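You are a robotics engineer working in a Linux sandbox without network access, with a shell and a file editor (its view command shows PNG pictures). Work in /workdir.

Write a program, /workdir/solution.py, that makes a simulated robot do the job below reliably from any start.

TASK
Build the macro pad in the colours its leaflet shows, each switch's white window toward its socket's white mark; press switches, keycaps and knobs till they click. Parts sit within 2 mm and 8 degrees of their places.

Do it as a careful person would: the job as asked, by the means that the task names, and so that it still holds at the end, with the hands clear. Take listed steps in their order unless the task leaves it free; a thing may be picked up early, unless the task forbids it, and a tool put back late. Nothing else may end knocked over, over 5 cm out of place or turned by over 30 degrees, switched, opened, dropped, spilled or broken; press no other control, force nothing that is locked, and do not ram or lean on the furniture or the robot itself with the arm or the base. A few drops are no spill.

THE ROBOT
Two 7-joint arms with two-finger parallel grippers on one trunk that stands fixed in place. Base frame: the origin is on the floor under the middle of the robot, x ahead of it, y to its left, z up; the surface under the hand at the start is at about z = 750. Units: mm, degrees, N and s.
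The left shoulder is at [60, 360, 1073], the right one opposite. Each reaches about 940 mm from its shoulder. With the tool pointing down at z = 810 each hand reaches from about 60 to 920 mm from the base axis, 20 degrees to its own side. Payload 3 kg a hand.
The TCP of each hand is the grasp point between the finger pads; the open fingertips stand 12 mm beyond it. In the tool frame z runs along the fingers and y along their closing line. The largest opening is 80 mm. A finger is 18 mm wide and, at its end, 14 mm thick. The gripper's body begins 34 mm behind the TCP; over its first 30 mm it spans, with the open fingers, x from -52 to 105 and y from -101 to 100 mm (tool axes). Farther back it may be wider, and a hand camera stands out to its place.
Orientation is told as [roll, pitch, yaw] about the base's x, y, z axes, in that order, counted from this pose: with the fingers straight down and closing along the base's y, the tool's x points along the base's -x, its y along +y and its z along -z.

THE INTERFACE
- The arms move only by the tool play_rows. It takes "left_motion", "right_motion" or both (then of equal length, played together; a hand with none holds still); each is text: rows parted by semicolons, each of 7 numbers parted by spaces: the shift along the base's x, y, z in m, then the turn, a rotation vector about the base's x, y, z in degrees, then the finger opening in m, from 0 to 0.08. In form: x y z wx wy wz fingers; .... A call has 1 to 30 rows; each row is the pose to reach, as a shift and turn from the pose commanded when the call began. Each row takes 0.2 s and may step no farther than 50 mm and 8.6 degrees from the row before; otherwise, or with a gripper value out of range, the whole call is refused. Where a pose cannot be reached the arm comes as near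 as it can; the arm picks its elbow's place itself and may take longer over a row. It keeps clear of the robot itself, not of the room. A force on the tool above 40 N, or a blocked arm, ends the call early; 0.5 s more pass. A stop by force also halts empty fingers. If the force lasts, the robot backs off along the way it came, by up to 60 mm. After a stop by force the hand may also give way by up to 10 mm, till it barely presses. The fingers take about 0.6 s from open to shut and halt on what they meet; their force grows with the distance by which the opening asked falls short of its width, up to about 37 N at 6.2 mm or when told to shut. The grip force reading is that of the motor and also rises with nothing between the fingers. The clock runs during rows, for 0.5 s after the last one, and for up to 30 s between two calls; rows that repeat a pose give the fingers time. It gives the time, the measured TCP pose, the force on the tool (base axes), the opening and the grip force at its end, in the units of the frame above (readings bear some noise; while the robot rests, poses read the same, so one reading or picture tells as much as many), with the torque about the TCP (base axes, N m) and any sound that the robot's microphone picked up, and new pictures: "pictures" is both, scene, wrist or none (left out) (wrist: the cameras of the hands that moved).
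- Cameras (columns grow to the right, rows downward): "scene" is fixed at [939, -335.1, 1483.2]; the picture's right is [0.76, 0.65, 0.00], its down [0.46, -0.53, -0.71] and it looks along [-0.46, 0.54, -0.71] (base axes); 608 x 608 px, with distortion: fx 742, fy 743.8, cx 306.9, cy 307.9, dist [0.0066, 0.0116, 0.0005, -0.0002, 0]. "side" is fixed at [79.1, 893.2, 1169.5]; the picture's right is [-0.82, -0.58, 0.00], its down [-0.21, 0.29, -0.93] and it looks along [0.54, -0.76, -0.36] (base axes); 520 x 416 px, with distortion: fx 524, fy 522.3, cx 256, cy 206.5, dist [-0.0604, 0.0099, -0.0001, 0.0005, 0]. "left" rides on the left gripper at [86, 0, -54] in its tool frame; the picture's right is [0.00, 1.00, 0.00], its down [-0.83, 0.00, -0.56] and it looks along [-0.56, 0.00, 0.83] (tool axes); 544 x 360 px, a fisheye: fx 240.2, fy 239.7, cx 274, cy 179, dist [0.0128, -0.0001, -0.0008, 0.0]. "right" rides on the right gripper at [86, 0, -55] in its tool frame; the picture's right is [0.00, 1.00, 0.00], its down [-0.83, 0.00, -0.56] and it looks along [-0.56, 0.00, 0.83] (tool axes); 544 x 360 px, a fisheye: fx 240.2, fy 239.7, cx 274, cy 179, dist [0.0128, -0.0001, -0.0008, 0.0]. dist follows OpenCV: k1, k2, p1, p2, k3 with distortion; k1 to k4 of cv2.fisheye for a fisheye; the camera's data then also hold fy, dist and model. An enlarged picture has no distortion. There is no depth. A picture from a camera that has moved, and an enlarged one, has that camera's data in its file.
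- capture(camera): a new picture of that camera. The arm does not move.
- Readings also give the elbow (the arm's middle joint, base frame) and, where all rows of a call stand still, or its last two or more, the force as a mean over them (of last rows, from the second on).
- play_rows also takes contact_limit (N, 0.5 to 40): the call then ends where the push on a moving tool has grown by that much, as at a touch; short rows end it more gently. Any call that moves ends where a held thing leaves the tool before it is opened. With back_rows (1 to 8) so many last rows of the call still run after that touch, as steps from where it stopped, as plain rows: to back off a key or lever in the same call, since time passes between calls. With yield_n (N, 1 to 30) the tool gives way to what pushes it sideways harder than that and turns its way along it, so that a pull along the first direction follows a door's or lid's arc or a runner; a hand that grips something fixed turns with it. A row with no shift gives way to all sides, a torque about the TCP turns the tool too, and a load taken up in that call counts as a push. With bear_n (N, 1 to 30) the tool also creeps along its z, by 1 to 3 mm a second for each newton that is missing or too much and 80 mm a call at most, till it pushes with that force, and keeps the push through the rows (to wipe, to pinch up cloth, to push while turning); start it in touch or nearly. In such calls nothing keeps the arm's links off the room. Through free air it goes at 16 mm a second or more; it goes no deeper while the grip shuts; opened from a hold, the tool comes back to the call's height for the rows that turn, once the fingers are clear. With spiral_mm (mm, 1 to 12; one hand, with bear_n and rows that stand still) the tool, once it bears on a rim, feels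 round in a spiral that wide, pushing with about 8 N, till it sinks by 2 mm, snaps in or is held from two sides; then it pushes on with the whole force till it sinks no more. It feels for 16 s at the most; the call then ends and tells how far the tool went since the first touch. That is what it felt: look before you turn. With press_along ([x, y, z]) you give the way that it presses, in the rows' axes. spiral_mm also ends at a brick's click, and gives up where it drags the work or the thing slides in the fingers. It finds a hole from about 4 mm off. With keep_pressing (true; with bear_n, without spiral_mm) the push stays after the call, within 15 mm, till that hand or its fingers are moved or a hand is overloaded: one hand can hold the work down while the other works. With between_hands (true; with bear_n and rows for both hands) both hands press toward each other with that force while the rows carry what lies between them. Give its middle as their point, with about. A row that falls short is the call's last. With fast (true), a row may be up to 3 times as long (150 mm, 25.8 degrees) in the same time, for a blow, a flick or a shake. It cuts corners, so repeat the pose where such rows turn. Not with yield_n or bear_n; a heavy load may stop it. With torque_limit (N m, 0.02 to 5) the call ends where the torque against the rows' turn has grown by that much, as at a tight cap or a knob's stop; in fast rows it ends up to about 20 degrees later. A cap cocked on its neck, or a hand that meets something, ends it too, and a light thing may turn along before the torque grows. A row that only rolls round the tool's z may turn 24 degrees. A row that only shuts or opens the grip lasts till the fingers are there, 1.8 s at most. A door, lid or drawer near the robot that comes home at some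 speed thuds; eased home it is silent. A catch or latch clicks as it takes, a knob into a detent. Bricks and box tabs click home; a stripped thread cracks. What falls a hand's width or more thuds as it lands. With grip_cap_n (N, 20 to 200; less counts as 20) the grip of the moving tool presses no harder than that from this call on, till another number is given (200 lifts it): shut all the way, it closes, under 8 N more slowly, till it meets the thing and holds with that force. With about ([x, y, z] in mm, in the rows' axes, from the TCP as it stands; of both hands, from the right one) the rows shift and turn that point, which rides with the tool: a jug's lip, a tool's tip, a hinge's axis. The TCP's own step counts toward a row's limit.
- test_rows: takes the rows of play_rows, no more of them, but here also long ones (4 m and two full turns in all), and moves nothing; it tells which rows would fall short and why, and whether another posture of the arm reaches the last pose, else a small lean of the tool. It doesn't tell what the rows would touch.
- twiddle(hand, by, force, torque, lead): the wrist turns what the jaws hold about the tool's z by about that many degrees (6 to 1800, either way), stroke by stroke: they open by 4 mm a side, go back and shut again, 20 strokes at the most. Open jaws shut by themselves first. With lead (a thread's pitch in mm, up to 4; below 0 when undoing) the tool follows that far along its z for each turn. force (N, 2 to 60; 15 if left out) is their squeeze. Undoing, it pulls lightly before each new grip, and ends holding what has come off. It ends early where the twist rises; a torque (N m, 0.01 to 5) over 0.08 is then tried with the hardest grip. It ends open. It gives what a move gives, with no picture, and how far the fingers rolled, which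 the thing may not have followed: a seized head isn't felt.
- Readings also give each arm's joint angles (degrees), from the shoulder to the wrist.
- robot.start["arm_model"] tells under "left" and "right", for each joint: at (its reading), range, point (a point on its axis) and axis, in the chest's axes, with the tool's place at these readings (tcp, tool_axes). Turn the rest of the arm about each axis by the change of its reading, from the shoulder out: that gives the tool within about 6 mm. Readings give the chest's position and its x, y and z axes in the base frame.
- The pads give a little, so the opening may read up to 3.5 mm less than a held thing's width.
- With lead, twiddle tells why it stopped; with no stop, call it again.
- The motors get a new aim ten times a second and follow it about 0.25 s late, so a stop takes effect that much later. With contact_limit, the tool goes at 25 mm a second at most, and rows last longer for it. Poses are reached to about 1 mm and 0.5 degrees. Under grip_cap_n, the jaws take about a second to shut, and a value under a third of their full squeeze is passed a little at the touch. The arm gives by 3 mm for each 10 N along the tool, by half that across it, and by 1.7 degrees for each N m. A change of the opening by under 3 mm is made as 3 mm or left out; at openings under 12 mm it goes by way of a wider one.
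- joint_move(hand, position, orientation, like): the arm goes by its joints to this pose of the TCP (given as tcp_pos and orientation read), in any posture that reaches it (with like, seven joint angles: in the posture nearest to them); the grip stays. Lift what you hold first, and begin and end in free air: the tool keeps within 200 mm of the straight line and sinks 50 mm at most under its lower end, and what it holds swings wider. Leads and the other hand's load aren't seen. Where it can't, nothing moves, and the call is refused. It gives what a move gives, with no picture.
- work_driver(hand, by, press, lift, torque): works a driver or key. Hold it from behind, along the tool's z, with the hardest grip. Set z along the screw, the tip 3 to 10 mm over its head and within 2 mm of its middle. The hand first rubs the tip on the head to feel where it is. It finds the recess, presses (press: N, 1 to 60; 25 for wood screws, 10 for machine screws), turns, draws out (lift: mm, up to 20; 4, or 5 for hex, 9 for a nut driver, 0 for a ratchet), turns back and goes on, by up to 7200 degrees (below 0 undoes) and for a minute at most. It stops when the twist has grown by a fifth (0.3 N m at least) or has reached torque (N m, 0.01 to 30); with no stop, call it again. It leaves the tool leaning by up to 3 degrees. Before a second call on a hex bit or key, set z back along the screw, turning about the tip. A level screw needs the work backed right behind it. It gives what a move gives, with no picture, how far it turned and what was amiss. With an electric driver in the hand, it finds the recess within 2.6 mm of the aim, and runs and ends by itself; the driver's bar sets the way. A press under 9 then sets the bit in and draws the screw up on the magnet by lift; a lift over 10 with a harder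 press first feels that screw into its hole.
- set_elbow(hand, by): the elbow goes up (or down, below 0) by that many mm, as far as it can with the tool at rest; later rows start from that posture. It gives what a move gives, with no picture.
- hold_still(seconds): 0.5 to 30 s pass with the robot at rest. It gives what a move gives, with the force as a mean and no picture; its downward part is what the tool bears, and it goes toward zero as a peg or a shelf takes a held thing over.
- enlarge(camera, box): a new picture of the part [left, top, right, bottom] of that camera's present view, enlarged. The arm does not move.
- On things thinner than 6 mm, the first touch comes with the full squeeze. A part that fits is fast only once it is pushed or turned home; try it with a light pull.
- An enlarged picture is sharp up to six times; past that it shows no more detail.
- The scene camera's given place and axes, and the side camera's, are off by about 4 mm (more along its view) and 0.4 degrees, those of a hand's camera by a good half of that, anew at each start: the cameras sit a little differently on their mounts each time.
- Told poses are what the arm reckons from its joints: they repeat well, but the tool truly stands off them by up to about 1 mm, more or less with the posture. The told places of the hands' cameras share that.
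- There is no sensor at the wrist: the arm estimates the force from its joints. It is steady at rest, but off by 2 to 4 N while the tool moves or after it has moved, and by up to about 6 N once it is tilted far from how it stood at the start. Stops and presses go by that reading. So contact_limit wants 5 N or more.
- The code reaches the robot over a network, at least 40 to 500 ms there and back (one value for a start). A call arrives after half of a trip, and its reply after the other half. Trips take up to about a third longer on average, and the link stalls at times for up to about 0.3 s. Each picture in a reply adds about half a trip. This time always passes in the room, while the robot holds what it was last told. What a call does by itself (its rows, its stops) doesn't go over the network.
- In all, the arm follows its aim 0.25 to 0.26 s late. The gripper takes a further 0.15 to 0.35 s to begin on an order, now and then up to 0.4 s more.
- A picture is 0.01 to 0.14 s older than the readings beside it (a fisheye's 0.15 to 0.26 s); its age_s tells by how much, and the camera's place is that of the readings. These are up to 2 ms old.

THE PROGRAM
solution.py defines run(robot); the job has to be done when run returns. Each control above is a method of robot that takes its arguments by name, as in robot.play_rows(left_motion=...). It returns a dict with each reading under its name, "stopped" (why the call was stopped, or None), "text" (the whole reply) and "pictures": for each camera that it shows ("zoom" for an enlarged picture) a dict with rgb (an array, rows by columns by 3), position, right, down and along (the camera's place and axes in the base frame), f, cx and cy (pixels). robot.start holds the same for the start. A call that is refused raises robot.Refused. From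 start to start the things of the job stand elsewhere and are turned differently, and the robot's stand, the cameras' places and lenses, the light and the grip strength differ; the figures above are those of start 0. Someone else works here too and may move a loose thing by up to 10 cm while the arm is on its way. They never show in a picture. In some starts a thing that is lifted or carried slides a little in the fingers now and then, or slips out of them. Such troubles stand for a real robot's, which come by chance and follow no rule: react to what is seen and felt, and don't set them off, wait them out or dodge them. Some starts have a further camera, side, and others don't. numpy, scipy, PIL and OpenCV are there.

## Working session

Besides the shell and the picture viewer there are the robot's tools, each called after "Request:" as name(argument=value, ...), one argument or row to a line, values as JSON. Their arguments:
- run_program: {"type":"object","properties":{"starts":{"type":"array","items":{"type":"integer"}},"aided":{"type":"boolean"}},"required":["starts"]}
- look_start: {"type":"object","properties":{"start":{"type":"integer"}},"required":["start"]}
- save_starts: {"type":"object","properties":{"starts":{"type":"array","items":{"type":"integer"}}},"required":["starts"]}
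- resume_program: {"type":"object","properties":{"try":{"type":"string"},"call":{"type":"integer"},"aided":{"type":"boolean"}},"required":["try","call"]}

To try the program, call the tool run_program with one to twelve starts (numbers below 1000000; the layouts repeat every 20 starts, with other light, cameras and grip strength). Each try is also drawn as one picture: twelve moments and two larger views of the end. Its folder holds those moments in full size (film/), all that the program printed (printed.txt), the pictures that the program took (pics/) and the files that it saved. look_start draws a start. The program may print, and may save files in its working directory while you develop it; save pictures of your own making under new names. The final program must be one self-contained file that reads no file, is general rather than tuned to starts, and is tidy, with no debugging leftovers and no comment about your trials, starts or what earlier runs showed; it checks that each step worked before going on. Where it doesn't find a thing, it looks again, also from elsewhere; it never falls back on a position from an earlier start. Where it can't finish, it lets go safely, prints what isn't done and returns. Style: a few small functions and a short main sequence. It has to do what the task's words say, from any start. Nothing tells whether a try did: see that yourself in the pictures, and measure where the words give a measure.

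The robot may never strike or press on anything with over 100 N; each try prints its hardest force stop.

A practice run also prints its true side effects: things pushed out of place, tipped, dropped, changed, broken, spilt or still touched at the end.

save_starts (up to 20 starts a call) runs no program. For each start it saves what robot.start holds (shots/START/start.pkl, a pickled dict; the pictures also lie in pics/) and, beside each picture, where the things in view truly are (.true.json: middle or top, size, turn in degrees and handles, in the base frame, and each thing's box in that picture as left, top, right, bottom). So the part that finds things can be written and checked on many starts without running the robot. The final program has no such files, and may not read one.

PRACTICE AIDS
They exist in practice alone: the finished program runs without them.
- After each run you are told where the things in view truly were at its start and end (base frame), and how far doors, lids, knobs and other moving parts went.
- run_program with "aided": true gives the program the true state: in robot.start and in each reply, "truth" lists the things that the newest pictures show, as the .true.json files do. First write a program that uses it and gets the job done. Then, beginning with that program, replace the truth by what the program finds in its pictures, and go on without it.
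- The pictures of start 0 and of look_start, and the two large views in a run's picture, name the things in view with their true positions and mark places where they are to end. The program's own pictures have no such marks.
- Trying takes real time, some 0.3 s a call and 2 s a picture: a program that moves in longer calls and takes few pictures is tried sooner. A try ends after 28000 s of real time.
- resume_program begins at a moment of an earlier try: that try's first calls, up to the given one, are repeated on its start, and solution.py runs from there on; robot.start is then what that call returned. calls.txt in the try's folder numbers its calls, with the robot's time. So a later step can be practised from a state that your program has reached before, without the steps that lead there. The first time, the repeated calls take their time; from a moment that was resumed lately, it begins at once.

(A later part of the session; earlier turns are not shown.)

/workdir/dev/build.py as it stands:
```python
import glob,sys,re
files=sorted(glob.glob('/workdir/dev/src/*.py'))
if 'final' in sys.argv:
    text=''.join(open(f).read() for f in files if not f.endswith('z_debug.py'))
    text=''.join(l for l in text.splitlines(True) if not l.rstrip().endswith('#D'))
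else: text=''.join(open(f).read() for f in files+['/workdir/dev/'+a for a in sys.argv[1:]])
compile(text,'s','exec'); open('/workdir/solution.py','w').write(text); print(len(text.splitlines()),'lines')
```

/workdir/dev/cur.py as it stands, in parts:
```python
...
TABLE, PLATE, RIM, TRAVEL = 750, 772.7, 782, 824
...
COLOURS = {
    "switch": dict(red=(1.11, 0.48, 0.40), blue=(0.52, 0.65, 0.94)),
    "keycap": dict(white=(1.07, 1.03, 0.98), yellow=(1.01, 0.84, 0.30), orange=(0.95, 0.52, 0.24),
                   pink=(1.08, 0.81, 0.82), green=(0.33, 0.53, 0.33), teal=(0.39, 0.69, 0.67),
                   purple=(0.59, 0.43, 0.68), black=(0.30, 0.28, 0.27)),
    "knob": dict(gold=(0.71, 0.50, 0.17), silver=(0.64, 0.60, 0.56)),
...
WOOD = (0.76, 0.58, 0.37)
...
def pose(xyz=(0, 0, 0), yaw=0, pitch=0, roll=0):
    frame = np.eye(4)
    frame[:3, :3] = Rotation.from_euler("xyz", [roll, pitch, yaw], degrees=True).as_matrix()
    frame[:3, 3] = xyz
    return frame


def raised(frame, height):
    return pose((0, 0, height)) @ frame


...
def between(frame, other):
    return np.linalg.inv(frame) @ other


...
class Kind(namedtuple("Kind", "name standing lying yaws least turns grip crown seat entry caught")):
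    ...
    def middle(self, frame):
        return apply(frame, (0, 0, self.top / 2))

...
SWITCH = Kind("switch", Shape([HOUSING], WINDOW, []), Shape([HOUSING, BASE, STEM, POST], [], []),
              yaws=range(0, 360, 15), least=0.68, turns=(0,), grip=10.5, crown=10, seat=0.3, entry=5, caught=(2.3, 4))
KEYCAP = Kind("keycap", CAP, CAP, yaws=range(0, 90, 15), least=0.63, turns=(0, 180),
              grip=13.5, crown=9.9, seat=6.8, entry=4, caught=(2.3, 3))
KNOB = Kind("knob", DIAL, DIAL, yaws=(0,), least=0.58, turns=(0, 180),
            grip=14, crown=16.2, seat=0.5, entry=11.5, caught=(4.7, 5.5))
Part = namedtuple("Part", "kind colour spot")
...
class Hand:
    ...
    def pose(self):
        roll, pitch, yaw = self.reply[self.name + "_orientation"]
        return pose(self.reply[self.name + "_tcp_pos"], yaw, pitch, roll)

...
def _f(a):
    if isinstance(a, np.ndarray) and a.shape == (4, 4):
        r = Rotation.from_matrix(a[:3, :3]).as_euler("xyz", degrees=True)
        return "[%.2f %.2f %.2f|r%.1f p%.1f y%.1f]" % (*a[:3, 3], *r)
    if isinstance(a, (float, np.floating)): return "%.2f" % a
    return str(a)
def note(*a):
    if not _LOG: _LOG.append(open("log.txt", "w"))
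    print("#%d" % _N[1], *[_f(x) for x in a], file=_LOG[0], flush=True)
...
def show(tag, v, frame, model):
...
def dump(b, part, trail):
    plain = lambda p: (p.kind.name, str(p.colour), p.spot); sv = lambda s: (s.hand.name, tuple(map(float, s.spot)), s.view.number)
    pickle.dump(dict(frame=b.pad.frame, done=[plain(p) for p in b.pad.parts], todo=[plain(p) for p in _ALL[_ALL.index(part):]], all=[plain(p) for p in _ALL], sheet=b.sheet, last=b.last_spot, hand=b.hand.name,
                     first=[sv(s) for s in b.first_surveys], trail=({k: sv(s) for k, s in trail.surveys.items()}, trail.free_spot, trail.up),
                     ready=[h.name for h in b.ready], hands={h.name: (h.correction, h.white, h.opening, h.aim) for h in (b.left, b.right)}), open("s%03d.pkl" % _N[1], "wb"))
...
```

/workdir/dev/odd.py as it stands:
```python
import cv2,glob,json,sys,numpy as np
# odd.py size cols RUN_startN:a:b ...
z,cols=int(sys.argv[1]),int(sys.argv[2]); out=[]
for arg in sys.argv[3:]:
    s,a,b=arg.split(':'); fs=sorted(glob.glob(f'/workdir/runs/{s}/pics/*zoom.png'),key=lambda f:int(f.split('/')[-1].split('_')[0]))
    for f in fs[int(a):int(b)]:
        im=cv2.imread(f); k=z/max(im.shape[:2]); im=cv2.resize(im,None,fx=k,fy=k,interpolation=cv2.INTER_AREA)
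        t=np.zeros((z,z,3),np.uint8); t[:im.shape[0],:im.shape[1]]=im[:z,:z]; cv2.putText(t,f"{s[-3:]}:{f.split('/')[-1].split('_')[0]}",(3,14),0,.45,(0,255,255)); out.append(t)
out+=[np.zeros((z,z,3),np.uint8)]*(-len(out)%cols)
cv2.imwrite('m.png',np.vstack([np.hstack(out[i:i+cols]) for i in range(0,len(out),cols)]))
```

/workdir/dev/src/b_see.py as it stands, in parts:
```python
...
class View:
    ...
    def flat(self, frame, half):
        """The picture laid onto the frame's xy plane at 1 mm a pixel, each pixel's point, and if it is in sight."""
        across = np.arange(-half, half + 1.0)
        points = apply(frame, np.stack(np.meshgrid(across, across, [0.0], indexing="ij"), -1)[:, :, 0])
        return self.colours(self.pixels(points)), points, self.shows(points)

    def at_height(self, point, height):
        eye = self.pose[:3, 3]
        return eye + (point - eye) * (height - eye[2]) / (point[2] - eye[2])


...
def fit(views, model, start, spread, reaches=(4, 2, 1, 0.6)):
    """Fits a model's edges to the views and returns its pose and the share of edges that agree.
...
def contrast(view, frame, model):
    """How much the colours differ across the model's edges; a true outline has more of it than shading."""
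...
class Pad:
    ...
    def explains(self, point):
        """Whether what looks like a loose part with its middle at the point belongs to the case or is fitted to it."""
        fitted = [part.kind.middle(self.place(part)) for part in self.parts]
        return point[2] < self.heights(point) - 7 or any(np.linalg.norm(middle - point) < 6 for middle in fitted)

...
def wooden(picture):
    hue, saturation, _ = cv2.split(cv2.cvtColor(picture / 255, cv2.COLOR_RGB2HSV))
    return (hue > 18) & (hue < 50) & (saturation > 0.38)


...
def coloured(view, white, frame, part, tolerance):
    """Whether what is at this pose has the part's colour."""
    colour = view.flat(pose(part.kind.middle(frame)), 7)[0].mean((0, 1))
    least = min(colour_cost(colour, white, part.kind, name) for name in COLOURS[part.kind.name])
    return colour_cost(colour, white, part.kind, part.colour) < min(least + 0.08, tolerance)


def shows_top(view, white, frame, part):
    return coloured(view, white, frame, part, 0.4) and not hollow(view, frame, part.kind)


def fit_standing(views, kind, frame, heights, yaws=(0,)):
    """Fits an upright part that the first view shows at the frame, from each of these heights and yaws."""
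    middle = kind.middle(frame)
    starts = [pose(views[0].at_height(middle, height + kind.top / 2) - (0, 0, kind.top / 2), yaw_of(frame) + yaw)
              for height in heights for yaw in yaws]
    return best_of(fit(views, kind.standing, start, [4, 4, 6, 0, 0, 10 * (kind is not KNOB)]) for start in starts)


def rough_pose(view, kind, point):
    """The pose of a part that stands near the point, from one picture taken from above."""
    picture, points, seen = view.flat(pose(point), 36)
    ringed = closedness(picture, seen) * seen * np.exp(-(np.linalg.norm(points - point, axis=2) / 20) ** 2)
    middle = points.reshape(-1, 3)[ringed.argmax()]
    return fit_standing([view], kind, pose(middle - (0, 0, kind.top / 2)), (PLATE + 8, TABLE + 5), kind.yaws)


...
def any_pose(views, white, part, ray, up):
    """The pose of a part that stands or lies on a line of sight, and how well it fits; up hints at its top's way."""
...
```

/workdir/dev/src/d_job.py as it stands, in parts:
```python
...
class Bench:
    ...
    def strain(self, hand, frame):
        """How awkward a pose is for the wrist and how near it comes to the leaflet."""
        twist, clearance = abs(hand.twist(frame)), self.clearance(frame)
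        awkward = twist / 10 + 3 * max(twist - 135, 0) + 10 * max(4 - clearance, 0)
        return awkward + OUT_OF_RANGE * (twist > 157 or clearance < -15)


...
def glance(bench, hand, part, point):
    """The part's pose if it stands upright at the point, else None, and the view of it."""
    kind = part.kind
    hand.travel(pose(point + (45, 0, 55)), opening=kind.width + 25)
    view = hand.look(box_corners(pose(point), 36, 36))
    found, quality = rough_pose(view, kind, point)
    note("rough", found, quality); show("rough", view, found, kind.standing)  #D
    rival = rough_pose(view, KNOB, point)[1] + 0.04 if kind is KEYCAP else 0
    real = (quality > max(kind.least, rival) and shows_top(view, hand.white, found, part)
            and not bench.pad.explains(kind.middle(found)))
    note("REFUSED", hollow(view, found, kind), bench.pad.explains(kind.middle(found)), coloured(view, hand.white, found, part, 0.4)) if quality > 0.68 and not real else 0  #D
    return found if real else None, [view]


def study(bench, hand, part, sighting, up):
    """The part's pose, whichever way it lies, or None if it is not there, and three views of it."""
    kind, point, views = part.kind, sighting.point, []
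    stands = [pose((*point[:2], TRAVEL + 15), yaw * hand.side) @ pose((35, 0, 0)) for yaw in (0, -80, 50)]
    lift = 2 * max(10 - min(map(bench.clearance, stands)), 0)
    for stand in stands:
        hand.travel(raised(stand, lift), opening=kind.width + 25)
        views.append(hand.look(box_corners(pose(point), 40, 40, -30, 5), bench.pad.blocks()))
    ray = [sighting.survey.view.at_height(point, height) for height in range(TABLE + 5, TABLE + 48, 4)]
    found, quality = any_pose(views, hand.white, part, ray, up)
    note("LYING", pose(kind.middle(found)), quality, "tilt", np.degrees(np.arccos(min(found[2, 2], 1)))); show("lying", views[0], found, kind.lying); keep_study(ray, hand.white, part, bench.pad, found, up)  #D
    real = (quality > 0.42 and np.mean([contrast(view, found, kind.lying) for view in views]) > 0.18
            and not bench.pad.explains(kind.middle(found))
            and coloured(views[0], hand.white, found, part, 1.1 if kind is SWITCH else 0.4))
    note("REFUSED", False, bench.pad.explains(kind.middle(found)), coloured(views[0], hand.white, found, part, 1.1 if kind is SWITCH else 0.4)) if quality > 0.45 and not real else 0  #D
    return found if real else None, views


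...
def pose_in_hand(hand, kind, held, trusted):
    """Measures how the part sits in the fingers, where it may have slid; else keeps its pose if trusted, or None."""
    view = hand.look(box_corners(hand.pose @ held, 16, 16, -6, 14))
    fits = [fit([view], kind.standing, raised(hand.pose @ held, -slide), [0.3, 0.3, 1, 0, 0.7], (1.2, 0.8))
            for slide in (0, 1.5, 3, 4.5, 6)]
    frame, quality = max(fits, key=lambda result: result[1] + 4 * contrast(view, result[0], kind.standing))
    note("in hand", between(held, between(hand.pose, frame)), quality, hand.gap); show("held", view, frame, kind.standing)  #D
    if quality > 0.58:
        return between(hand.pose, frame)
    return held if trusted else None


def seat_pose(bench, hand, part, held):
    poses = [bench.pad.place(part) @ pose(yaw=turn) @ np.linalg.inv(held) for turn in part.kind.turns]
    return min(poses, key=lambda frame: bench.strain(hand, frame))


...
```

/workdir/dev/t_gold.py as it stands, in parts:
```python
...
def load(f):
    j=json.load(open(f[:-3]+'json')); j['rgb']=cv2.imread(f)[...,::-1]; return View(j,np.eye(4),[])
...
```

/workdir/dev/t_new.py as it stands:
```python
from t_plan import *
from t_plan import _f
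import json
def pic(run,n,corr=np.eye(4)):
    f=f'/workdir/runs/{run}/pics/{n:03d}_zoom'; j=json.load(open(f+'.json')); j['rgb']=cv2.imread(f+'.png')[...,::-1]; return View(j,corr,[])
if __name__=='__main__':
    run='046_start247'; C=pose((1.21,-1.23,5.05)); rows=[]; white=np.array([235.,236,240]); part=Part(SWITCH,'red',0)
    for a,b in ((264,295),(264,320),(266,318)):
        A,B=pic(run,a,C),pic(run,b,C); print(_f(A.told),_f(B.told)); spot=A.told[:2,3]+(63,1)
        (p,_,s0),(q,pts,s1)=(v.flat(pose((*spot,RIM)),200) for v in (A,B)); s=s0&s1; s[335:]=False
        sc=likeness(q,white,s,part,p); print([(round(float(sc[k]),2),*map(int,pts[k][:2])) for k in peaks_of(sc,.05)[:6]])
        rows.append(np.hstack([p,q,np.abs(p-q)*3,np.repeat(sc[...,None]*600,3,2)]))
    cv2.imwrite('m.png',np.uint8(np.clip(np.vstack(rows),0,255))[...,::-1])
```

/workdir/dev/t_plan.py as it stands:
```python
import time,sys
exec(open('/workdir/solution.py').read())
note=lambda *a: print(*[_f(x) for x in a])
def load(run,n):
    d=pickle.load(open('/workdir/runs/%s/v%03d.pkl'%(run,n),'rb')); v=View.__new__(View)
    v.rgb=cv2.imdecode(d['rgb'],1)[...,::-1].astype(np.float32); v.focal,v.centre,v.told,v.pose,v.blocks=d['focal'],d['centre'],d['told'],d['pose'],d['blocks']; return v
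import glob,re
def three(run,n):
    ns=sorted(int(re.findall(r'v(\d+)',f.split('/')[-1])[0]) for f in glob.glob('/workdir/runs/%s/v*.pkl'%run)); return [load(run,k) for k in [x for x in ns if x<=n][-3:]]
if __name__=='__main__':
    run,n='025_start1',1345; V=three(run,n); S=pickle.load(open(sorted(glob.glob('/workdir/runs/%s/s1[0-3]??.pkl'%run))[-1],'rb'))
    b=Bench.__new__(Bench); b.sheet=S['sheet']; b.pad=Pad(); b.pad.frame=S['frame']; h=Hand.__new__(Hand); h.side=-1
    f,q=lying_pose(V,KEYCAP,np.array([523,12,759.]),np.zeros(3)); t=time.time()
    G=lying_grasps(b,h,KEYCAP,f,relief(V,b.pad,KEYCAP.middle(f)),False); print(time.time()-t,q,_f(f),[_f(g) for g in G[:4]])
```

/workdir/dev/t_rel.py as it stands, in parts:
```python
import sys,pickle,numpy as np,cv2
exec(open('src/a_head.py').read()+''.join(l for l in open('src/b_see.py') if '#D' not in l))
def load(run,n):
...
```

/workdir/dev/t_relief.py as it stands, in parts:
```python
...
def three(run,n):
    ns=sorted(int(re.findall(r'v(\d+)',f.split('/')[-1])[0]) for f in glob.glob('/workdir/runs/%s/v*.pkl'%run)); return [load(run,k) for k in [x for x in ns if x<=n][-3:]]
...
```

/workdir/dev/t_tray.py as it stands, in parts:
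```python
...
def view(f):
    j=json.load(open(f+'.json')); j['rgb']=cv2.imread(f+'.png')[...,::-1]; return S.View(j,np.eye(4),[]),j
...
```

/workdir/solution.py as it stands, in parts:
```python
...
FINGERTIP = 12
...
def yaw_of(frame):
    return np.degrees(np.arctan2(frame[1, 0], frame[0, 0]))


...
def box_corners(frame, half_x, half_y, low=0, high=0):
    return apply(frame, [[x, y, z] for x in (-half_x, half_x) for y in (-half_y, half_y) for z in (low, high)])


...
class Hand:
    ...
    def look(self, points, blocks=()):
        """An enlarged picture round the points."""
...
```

View /workdir/dev/m.png

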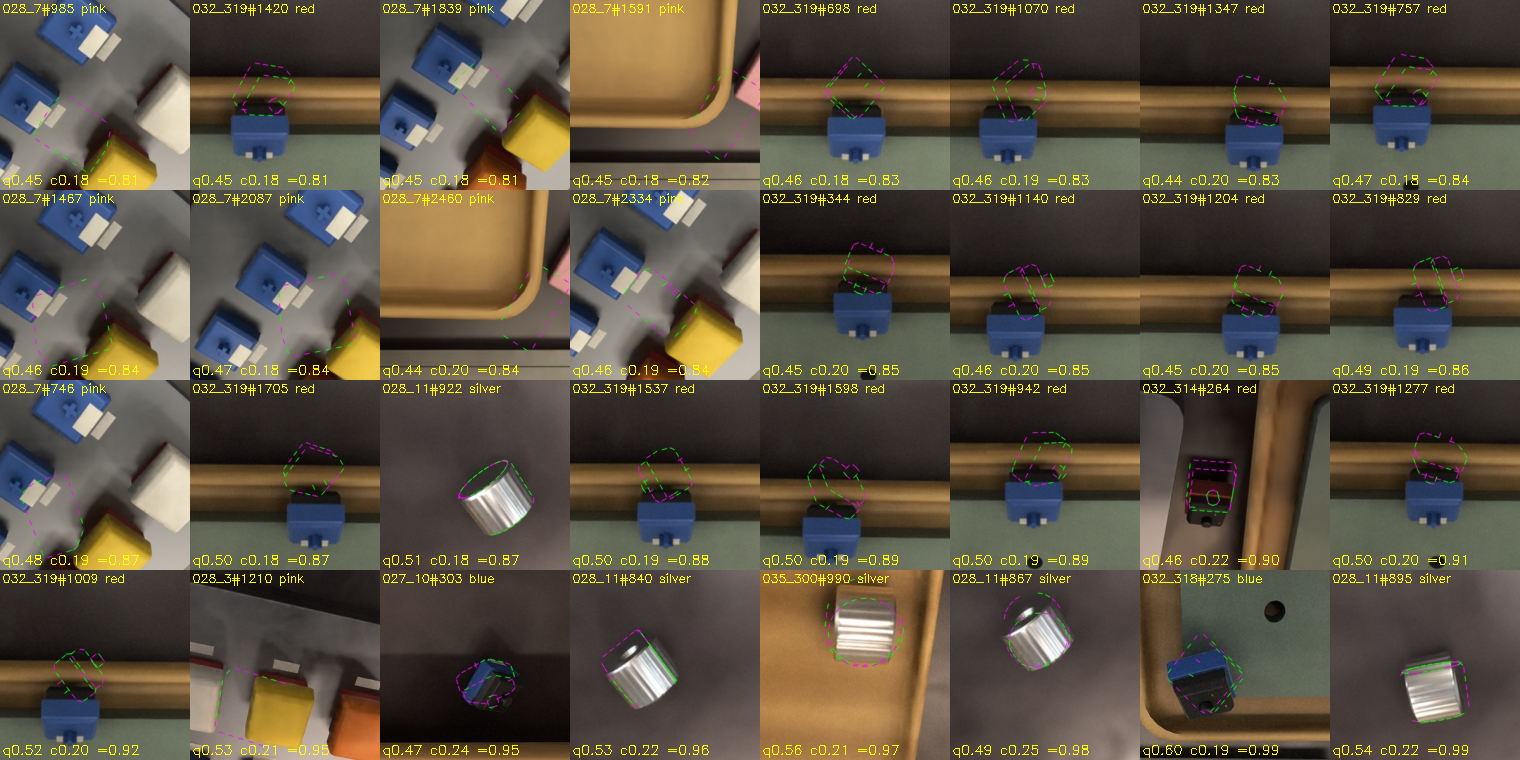

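```bash
cd /workdir/dev && cat > t_wood.py <<'EOF'
from t_new import *
K=dict(switch=SWITCH,keycap=KEYCAP,knob=KNOB)
R=pickle.load(open('share.pkl','rb')); O=[]
for r in R:
    if r[4]<.38: continue
    d=pickle.load(open(f'/workdir/runs/{r[0]}/y{r[1]:03d}.pkl','rb')); V=three(r[0],r[1]); k=K[r[2]]; S=[]
    for v in V:
        p=v.flat(pose(k.middle(d['found'])),9)[0]
        def cost(ref):
            ratio=np.log((p/d['white']+.05)/(np.array(ref)+.05)); return ratio.std(-1)*3**.5
        C={n:cost(c) for n,c in {**COLOURS[k.name],'wood':WOOD,'grey':(.5,.5,.48)}.items() if not(n=='grey' and k is not SWITCH)}
        S.append((wooden(p).mean(),(C[r[3]]==np.min(list(C.values()),0)).mean()))
    O.append((*r[:7],np.array(S)))
pickle.dump(O,open('wood.pkl','wb'))
for col in ('red','blue','pink'):
    for lo,hi in ((0,.93),(.93,1.1),(1.1,9)):
        A=[o for o in O if o[3]==col and o[6] and lo<o[4]+2*o[5]<=hi]
        if A: print(col,lo,len(A),'wood',np.percentile([o[7][:,0].mean() for o in A],[0,10,50,90,100]),'own',np.percentile([o[7][:,1].mean() for o in A],[0,10,50,90,100]))
for o in sorted([o for o in O if o[2]=='switch' and o[6]],key=lambda o:o[7][:,1].mean())[:26]: print(o[:2],o[3],round(o[4]+2*o[5],2),o[7][:,0],o[7][:,1])
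EOF
python t_wood.py
```

```text
red 0 16 wood [0.29 0.65 0.68 0.7  0.73] own [0.   0.   0.   0.   0.25]
red 0.93 12 wood [0.01 0.21 0.32 0.34 0.35] own [0.15 0.17 0.23 0.53 0.54]
red 1.1 149 wood [0.   0.   0.01 0.32 0.35] own [0.15 0.23 0.51 0.64 0.68]
blue 0.93 5 wood [0.   0.   0.   0.09 0.11] own [0.28 0.29 0.38 0.47 0.48]
blue 1.1 125 wood [0.   0.   0.   0.01 0.18] own [0.17 0.42 0.62 0.65 0.7 ]
pink 0 8 wood [0.07 0.08 0.1  0.48 0.49] own [0.04 0.04 0.04 0.24 0.26]
pink 0.93 2 wood [0.32 0.34 0.42 0.5  0.52] own [0.05 0.11 0.35 0.6  0.66]
pink 1.1 92 wood [0.   0.   0.01 0.2  0.27] own [0.08 0.75 0.93 0.96 0.98]
('032_start319', 1009) red 0.92 [0.59 0.71 0.68] [0. 0. 0.]
('032_start319', 1070) red 0.83 [0.61 0.88 0.6 ] [0. 0. 0.]
('032_start319', 1140) red 0.85 [0.58 0.73 0.62] [0. 0. 0.]
('032_start319', 1204) red 0.85 [0.6  0.87 0.57] [0. 0. 0.]
('032_start319', 1277) red 0.91 [0.62 0.87 0.59] [0. 0. 0.]
('032_start319', 1347) red 0.83 [0.61 0.86 0.6 ] [0. 0. 0.]
('032_start319', 1420) red 0.81 [0.59 0.81 0.67] [0. 0. 0.]
('032_start319', 1537) red 0.88 [0.6  0.85 0.62] [0. 0. 0.]
('032_start319', 1598) red 0.89 [0.61 0.72 0.68] [0. 0. 0.]
('032_start319', 1705) red 0.87 [0.61 0.76 0.73] [0. 0. 0.]
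('032_start319', 344) red 0.85 [0.66 0.95 0.58] [0. 0. 0.]
('032_start319', 698) red 0.83 [0.57 0.82 0.68] [0. 0. 0.]
('032_start319', 757) red 0.84 [0.6  0.8  0.64] [0. 0. 0.]
('032_start319', 829) red 0.86 [0.59 0.77 0.59] [0. 0. 0.]
('032_start319', 942) red 0.89 [0.61 0.77 0.6 ] [0. 0. 0.]
('032_start314', 223) red 1.05 [0.08 0.44 0.17] [0.12 0.1  0.22]
('028_start3', 166) red 1.26 [0.01 0.01 0.02] [0.15 0.15 0.15]
('035_start305', 597) red 1.03 [0.   0.   0.02] [0.15 0.25 0.09]
('027_start1', 440) blue 1.29 [0.01 0.01 0.04] [0.07 0.24 0.19]
('027_start1', 662) blue 1.25 [0.01 0.01 0.04] [0.08 0.28 0.19]
('037_start305', 98) red 1.2 [0.16 0.45 0.12] [0.26 0.09 0.23]
('028_start3', 140) red 1.2 [0.01 0.01 0.01] [0.14 0.22 0.24]
('028_start2', 282) red 1.24 [0.14 0.1  0.2 ] [0.22 0.12 0.29]
('036_start305', 408) red 1.15 [0.21 0.68 0.11] [0.28 0.07 0.31]
('037_start305', 54) red 1.14 [0.26 0.68 0.09] [0.28 0.08 0.31]
('036_start305', 485) red 1.06 [0.2  0.69 0.09] [0.27 0.07 0.32]
```

```bash
cd /workdir/dev && python - <<'EOF'
def sub(f,pairs):
    s=open(f).read()
    for a,b in pairs:
        assert s.count(a)==1,(a,s.count(a)); s=s.replace(a,b)
    open(f,'w').write(s)
sub('src/b_see.py',[('''def shows_top(view, white, frame, part):''','''def tinge(views, white, frame, part):
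    """The share of the pixels at this pose whose hue is the part's rather than that of wood, grey or a fellow part."""
    patches = np.array([view.flat(pose(part.kind.middle(frame)), 9)[0] for view in views]) / white
    fellows = COLOURS[part.kind.name]
    costs = [np.log((patches + 0.05) / np.add(colour, 0.05)).std(-1)
             for colour in (fellows[part.colour], WOOD, COLOURS["keycap"]["white"], *fellows.values())]
    return (costs[0] < np.min(costs, axis=0) + 0.02).mean()


def shows_top(view, white, frame, part):''')])
sub('src/d_job.py',[('''            and not bench.pad.explains(kind.middle(found))
            and coloured(views[0]''','''            and not bench.pad.explains(kind.middle(found)) and tinge(views, hand.white, found, part) > 0.07
            and coloured(views[0]'''),
('for slide in (0, 1.5, 3, 4.5, 6)]','for slide in (-1.5, 0, 1.5, 3, 4.5, 6)]'),
('''note("REFUSED", False, bench''','''note("REFUSED", tinge(views, hand.white, found, part), bench''')])
EOF
python build.py; cat > t_tinge.py <<'EOF'
from t_new import *
K=dict(switch=SWITCH,keycap=KEYCAP,knob=KNOB)
R=pickle.load(open('share.pkl','rb')); O=[]
for r in R:
    if not r[6]: continue
    d=pickle.load(open(f'/workdir/runs/{r[0]}/y{r[1]:03d}.pkl','rb')); V=three(r[0],r[1]); k=K[r[2]]
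    O.append((r[0],r[1],r[3],round(float(r[4]+2*r[5]),2),round(float(tinge(V,d['white'],d['found'],Part(k,r[3],0))),2)))
for col in sorted({o[2] for o in O}):
    A=sorted([o for o in O if o[2]==col and o[3]>.93],key=lambda o:o[4]); print(col,len(A),[(o[0][:3]+o[0][8:],o[1],o[3],o[4]) for o in A[:3]],'weak',sorted(o[4] for o in O if o[2]==col and o[3]<=.93))
run='046_start247'; C=pose((1.21,-1.23,5.05)); white=np.array([235.,236,240]); part=Part(SWITCH,'red',0)
for sv,pt,ns in ((295,(614,276),(297,300,302)),(320,(613,266),(324,327,329))):
    S=pic(run,sv,C); V=[pic(run,n,C) for n in ns]; ray=[S.at_height(np.array([*pt,RIM]),h) for h in range(TABLE+5,TABLE+48,4)]
    f,q=any_pose(V,white,part,ray,np.zeros(3)); print(ns,tinge(V,white,f,part))
EOF
python t_tinge.py; python odd.py 190 8 046_start249:20:60
```

```text
1252 lines
black 16 [('028t2', 858, 1.33, 0.75), ('035t305', 1214, 1.2, 0.89), ('028t7', 2943, 1.46, 0.98)] weak []
blue 130 [('027t1', 440, 1.29, 0.18), ('027t1', 662, 1.25, 0.2), ('032t318', 275, 0.99, 0.28)] weak []
gold 11 [('032t314', 767, 1.05, 0.71), ('028t11', 625, 1.16, 0.78), ('028t9', 683, 1.48, 0.8)] weak []
green 25 [('028t3', 2716, 1.3, 0.7), ('035t305', 1086, 1.23, 0.71), ('028t3', 2748, 1.47, 0.85)] weak []
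orange 5 [('028t7', 476, 1.51, 0.86), ('028t11', 395, 1.34, 0.91), ('032t314', 575, 1.43, 0.94)] weak []
pink 94 [('028t3', 1210, 0.95, 0.1), ('028t3', 799, 1.21, 0.1), ('028t3', 2672, 1.13, 0.14)] weak [0.06, 0.06, 0.06, 0.06, 0.07, 0.07, 0.41, 0.44]
purple 16 [('027t1', 1359, 1.21, 0.69), ('027t5', 611, 1.33, 0.75), ('027t1', 1330, 1.29, 0.85)] weak []
red 161 [('028t3', 166, 1.26, 0.15), ('032t314', 223, 1.05, 0.16), ('035t305', 597, 1.03, 0.17)] weak [0.0, 0.0, 0.0, 0.0, 0.0, 0.0, 0.0, 0.0, 0.0, 0.0, 0.0, 0.0, 0.0, 0.0, 0.0, 0.26]
silver 29 [('035t300', 990, 0.97, 0.76), ('035t300', 1002, 1.24, 0.79), ('028t2', 955, 1.22, 0.86)] weak [1.0]
teal 27 [('027t1', 1137, 1.22, 0.69), ('032t318', 756, 1.23, 0.69), ('028t204', 765, 1.25, 0.7)] weak []
white 3 [('028t2', 475, 1.34, 0.91), ('028t2', 503, 1.36, 0.94), ('028t6', 451, 1.35, 1.0)] weak []
yellow 8 [('031t222', 319, 1.51, 0.81), ('035t308', 430, 1.37, 0.85), ('032t318', 568, 1.35, 0.86)] weak []
(297, 300, 302) 0.0
(324, 327, 329) 0.0
```

View /workdir/dev/m.png

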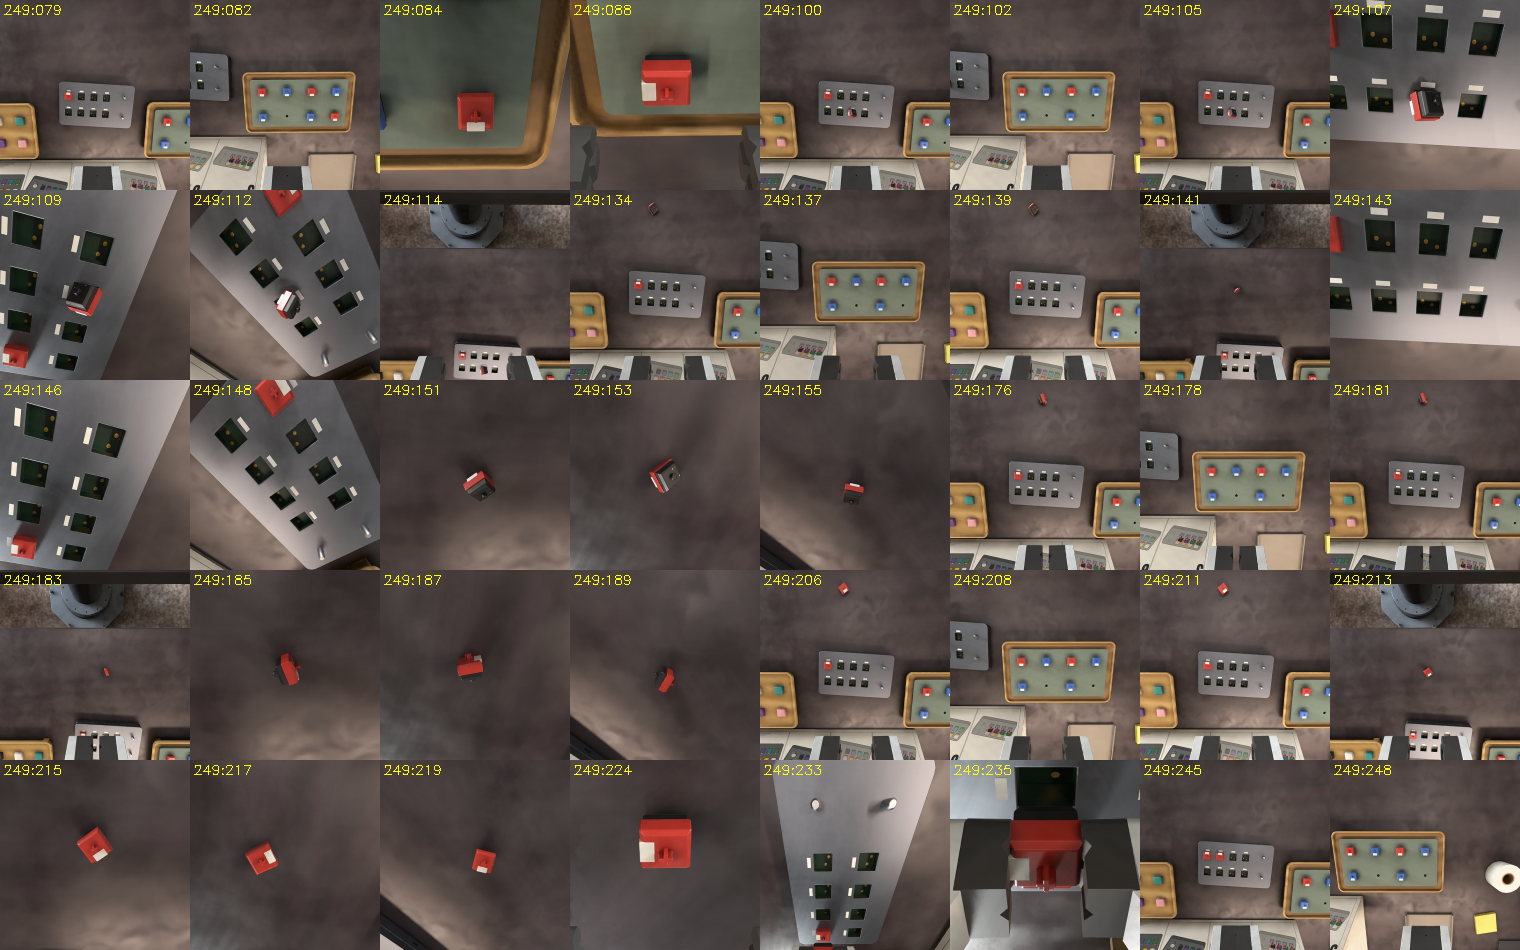

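```bash
cd /workdir/dev && sed -i 's/found, part) > 0.07/found, part) > 0.08/' src/d_job.py && python odd.py 190 8 046_start247:-28:999 046_start252:82:92 046_start254:-25:-15
```

```text
(no output)
```

View /workdir/dev/m.png

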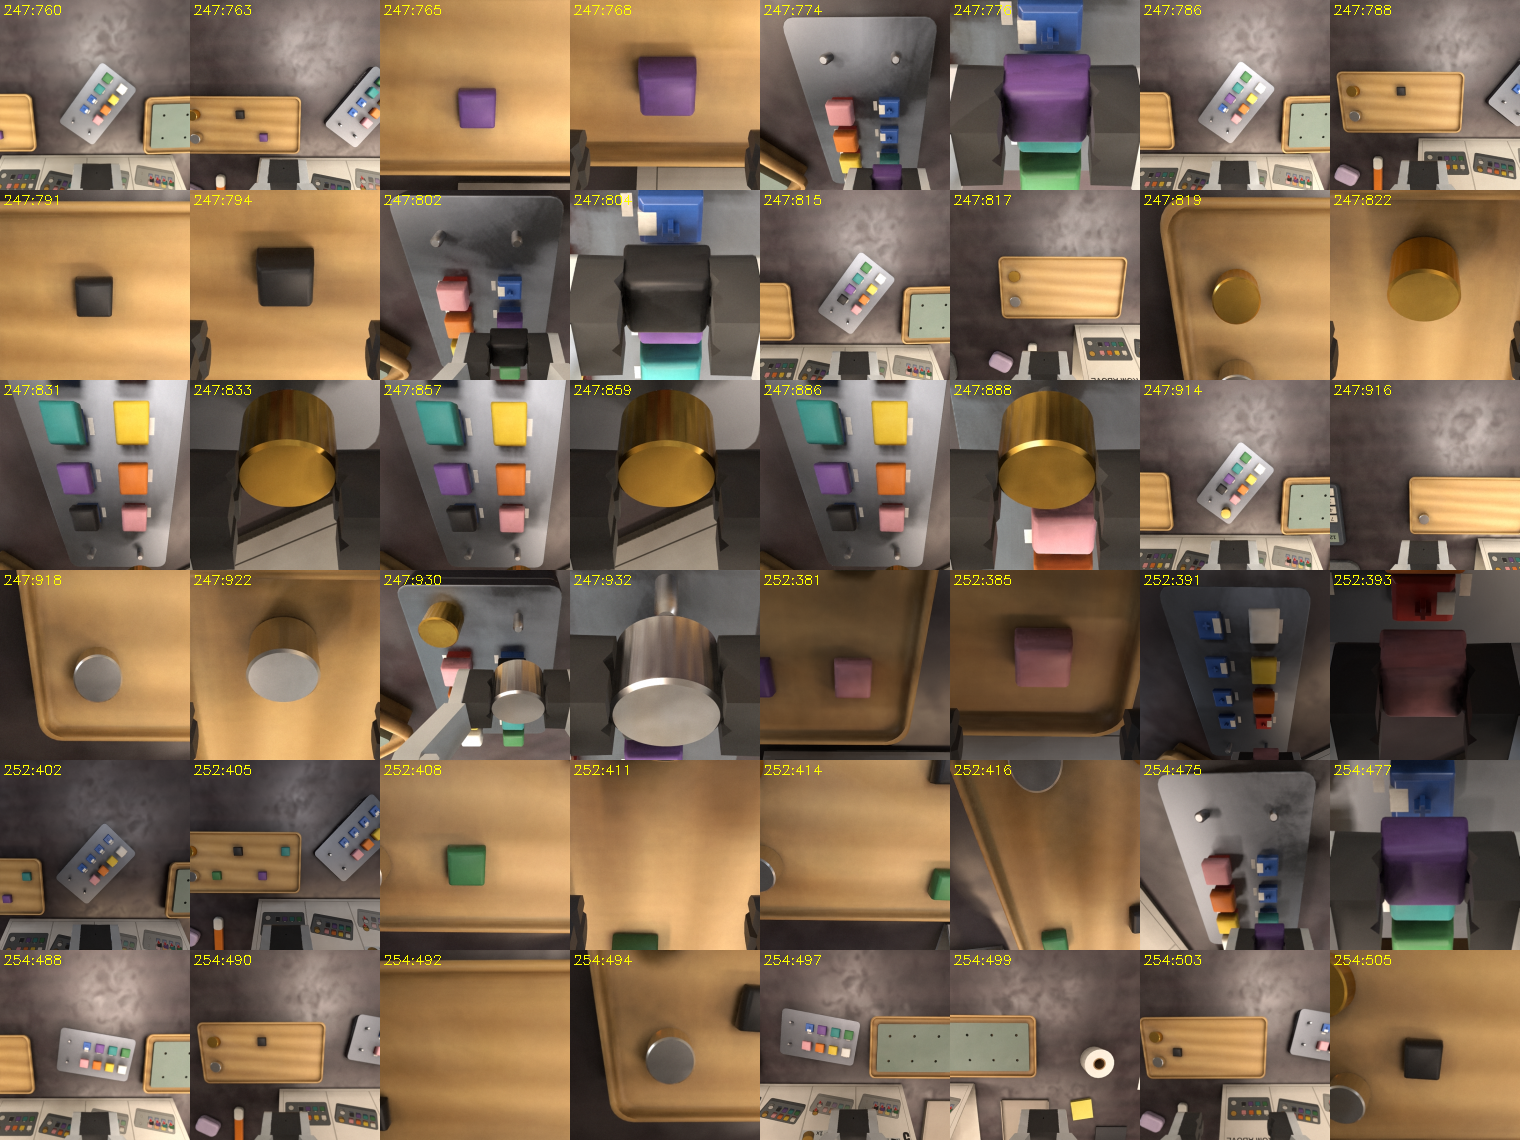

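```bash
cd /workdir/dev && python build.py && cat > t_k247.py <<'EOF'
from t_new import *
from t_plan import _f
run='046_start247'; S=pickle.load(open(sorted(glob.glob('/workdir/runs/047_start247/s*.pkl'))[-1],'rb'))
d=pickle.load(open('/workdir/runs/047_start247/v538.pkl','rb')); mount=between(d['hand'],d['told']); C=S['hands'][d['name']][0]; print(d['name'],_f(mount))
T=[]
for n in (833,859,888,932):
    v=pic(run,n,C); hand=v.told@np.linalg.inv(mount)
    v.blocks=[(hand@pose(yaw=yaw)@pose((0,21.3/2,0)),np.array(lo),np.array(hi)) for yaw in (0,180) for lo,hi in (((-10,1,-12.5),(10,16,16)),((-13,10,8),(13,45,50)))]
    start=hand@pose((0,0,-14)); print(n,_f(hand)); F=[]
    for s in np.arange(-1.5,12.1,1.5):
        a,q=fit([v],KNOB.standing,raised(start,-s),[.3,.3,1,0,.7],(1.2,.8)); c=contrast(v,a,KNOB.standing); F.append((q+4*c,a))
        print('   %.1f:'%s,'z%.1f q%.2f c%.2f'%(between(start,a)[2,3],q,c),end='')
    a=max(F,key=lambda x:x[0])[1]; b,q=fit([v],KNOB.standing,a,[2,.5,3,0,8],(2,1.2,.8,.6)); print('\n   best',_f(between(start,a)),'loose',_f(between(start,b)),round(q,2))
    _N[1]=n; show('k',v,a,KNOB.standing); T.append(cv2.resize(cv2.imread('o%03d_k.jpg'%n),(400,400))); os.remove('o%03d_k.jpg'%n); os.remove('f%03d_k.pkl'%n)
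cv2.imwrite('m.png',np.hstack(T))
V=[pic(run,n,C) for n in (819,822)]; pt=V[0].pose[:3,3]+(41,0,-110); f,q=rough_pose(V[0],KNOB,pt); print(_f(f),q); f,q=fit_standing(V,KNOB,f,range(TABLE,TABLE+45,6)); print(_f(f),q)
EOF
python t_k247.py; grep -E "fine|TOUCH" ../runs/047_start247/log.txt | tail -5
```

```text
1252 lines
right [-85.89 -0.55 54.10|r145.9 p-0.1 y90.0]
833 [567.27 118.05 807.05|r-0.1 p0.1 y-36.9]
   -1.5: z1.3 q0.40 c0.16   0.0: z0.5 q0.51 c0.16   1.5: z-1.2 q0.55 c0.17   3.0: z-3.1 q0.59 c0.15   4.5: z-3.9 q0.48 c0.17   6.0: z-6.2 q0.51 c0.18   7.5: z-7.8 q0.47 c0.23   9.0: z-8.5 q0.45 c0.21   10.5: z-10.9 q0.84 c0.29   12.0: z-11.0 q0.84 c0.29
   best [-0.01 0.16 -10.97|r0.0 p-1.2 y0.0] loose [1.37 0.17 -11.52|r-0.0 p-6.6 y0.0] 0.7
#515 TOUCH keycap 1.35 [-0.19 -0.18 1.35|r0.1 p0.1 y0.5] 17.40
#530 fine [518.88 -232.81 774.93|r0.0 p0.0 y90.0] 0.68
#541 TOUCH knob 1.17 [-0.11 0.01 1.17|r0.3 p0.2 y0.0] 21.30
#558 fine [570.66 -232.60 774.68|r0.0 p0.0 y90.0] 0.70
#568 TOUCH knob -0.14 [0.19 0.04 -0.14|r-0.0 p-0.2 y0.2] 21.60Traceback (most recent call last):
  File "/workdir/dev/t_k247.py", line 14, in <module>
    _N[1]=n; show('k',v,a,KNOB.standing); T.append(cv2.resize(cv2.imread('o%03d_k.jpg'%n),(400,400))); os.remove('o%03d_k.jpg'%n); os.remove('f%03d_k.pkl'%n)
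    ^^
NameError: name '_N' is not defined. Did you mean: '_f'?
```

View /workdir/dev/m.png

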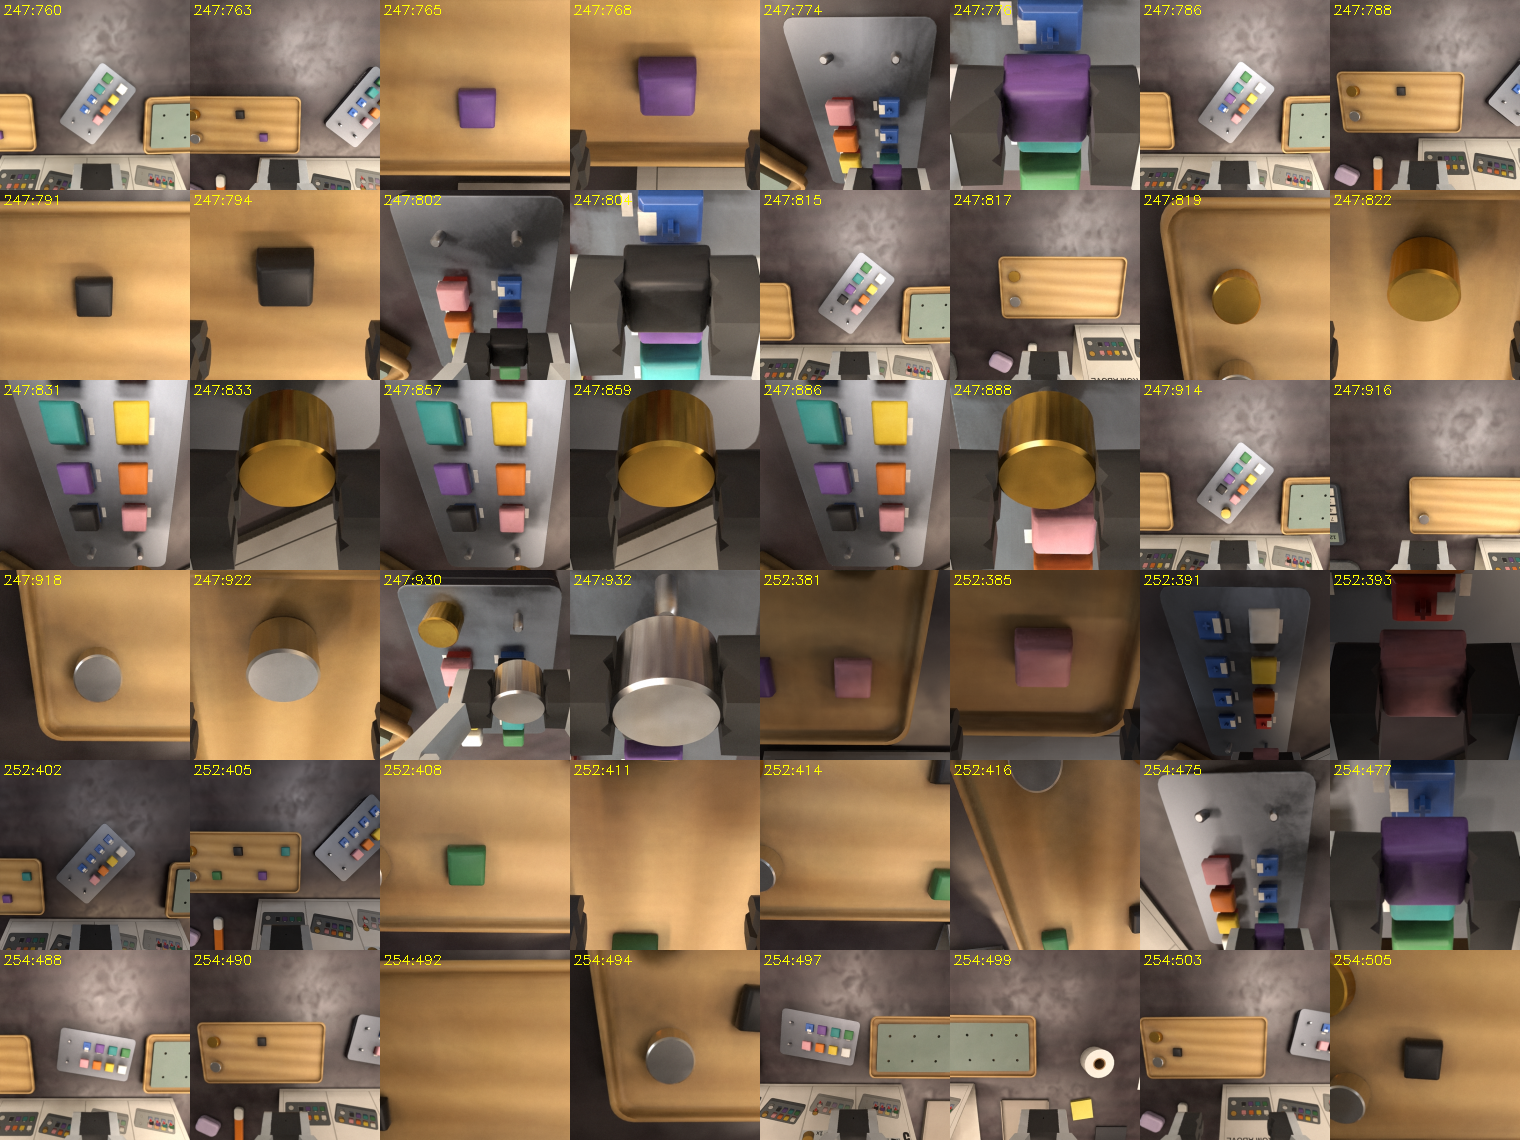

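```bash
cd /workdir/dev && sed -i 's/from t_plan import _f/from t_plan import _f,_N/' t_k247.py && python t_k247.py | grep -v "^   -1.5"; python - <<'EOF'
import pickle,numpy as np
R=pickle.load(open('/workdir/dev/held4.pkl','rb'))
for k in ('switch','keycap','knob'):
    Z=[(round(max(r[5][1:],key=lambda x:x[1]+4*x[2])[0],1),r[4]) for r in R if r[3]==k]; print(k,len(Z),[(float(a),b) for a,b in sorted(Z,key=lambda z:z[0])[:10]], 'touch',sorted(z[1] for z in Z if z[1])[-8:])
EOF
```

```text
right [-85.89 -0.55 54.10|r145.9 p-0.1 y90.0]
833 [567.27 118.05 807.05|r-0.1 p0.1 y-36.9]
   best [-0.01 0.16 -10.97|r0.0 p-1.2 y0.0] loose [1.37 0.17 -11.52|r-0.0 p-6.6 y0.0] 0.7
859 [566.13 116.86 807.24|r-0.1 p-0.0 y-37.5]
   best [-0.06 -0.02 -10.87|r-0.0 p-0.9 y0.0] loose [1.32 -0.12 -11.45|r0.0 p-6.1 y0.0] 0.68
888 [565.56 115.97 806.75|r-0.4 p-0.2 y141.7]
   best [-0.16 0.10 -10.30|r-0.0 p-1.9 y0.0] loose [0.23 0.09 -10.47|r0.0 p-2.9 y0.0] 0.83
932 [539.67 80.96 807.47|r0.1 p0.2 y142.5]
   best [-0.20 0.03 1.35|r-0.0 p-1.2 y0.0] loose [-0.31 0.03 1.44|r-0.0 p-1.3 y0.0] 0.84
[518.39 -232.82 776.29|r0.0 p0.0 y0.0] 0.7332484702257713
[519.02 -232.90 774.88|r0.0 p0.0 y0.0] 0.7244787893730074
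switch 524 [(-1.2, 1.24), (-1.2, 0.64), (-0.9, 1.18), (-0.9, 4.23), (-0.9, 0.9), (-0.8, 1.41), (-0.8, 0.21), (-0.8, 0.8), (-0.8, 0.8), (-0.8, 1.27)] touch [21.9, 22.11, 22.15, 22.29, 22.3, 22.43, 22.56, 22.58]
keycap 504 [(-4.8, 0.9), (-3.7, 0.43), (-3.2, 1.44), (-2.7, 1.09), (-2.6, -1.52), (-2.6, 1.8), (-2.5, 1.38), (-2.4, 1.34), (-2.4, 0.95), (-2.1, 8.05)] touch [9.03, 9.14, 9.24, 9.26, 9.84, 9.96, 10.24, 10.31]
knob 119 [(-2.0, 1.01), (-1.8, 1.62), (-0.7, -0.36), (-0.7, 0.29), (-0.6, 0.51), (-0.6, 0.3), (-0.6, 2.42), (-0.5, 1.49), (-0.5, 0.6), (-0.5, 6.73)] touch [2.49, 6.73, 7.39, 7.49, 7.87, 8.55, 9.1, 10.12]
```

```bash
cd /workdir/dev && python - <<'EOF'
def sub(f,pairs):
    s=open(f).read()
    for a,b in pairs:
        assert s.count(a)==1,(a,s.count(a)); s=s.replace(a,b)
    open(f,'w').write(s)
sub('src/d_job.py',[('''    view = hand.look(box_corners(hand.pose @ held, 16, 16, -6, 14))
''','''    slack = kind.top + FINGERTIP - kind.grip - 2
    view = hand.look(box_corners(hand.pose @ held, 16, 16, -slack, 14))
'''),
('for slide in (-1.5, 0, 1.5, 3, 4.5, 6)]','for slide in np.arange(-1.5, slack, 1.5)]'),
('''    return min(poses, key=lambda frame: bench.strain(hand, frame))''','''    return min(poses, key=lambda frame: bench.strain(hand, frame) + abs(yaw_of(between(hand.aim, frame))) / 60)''')])
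EOF
python build.py && python -c "
exec(open('/workdir/solution.py').read())
for k in (SWITCH,KEYCAP,KNOB): print(np.arange(-1.5,k.top + FINGERTIP - k.grip - 2,1.5))" && cat lg.sh
```

```text
1253 lines
[-1.5  0.   1.5  3.   4.5  6. ]
[-1.5  0.   1.5  3.   4.5  6. ]
[-1.5  0.   1.5  3.   4.5  6.   7.5  9.  10.5 12. ]
#!/bin/bash
awk -v a=$2 -v b=$3 '{n=substr($1,2)+0} n>=a&&n<=b' /workdir/runs/$1/log.txt | sed -E "s/\['stopped in row ([0-9]+).*as much as was asked.*/TOUCHED \1/; s/\['heard: snap.*/SNAP/; s/\{'contact_limit': ([0-9]+)\}/lim\1/; s/ t[0-9]+ / /; s/    \././; s/([0-9]\.[0-9])0\b/\1/g" | cut -c1-${4:-150}
```

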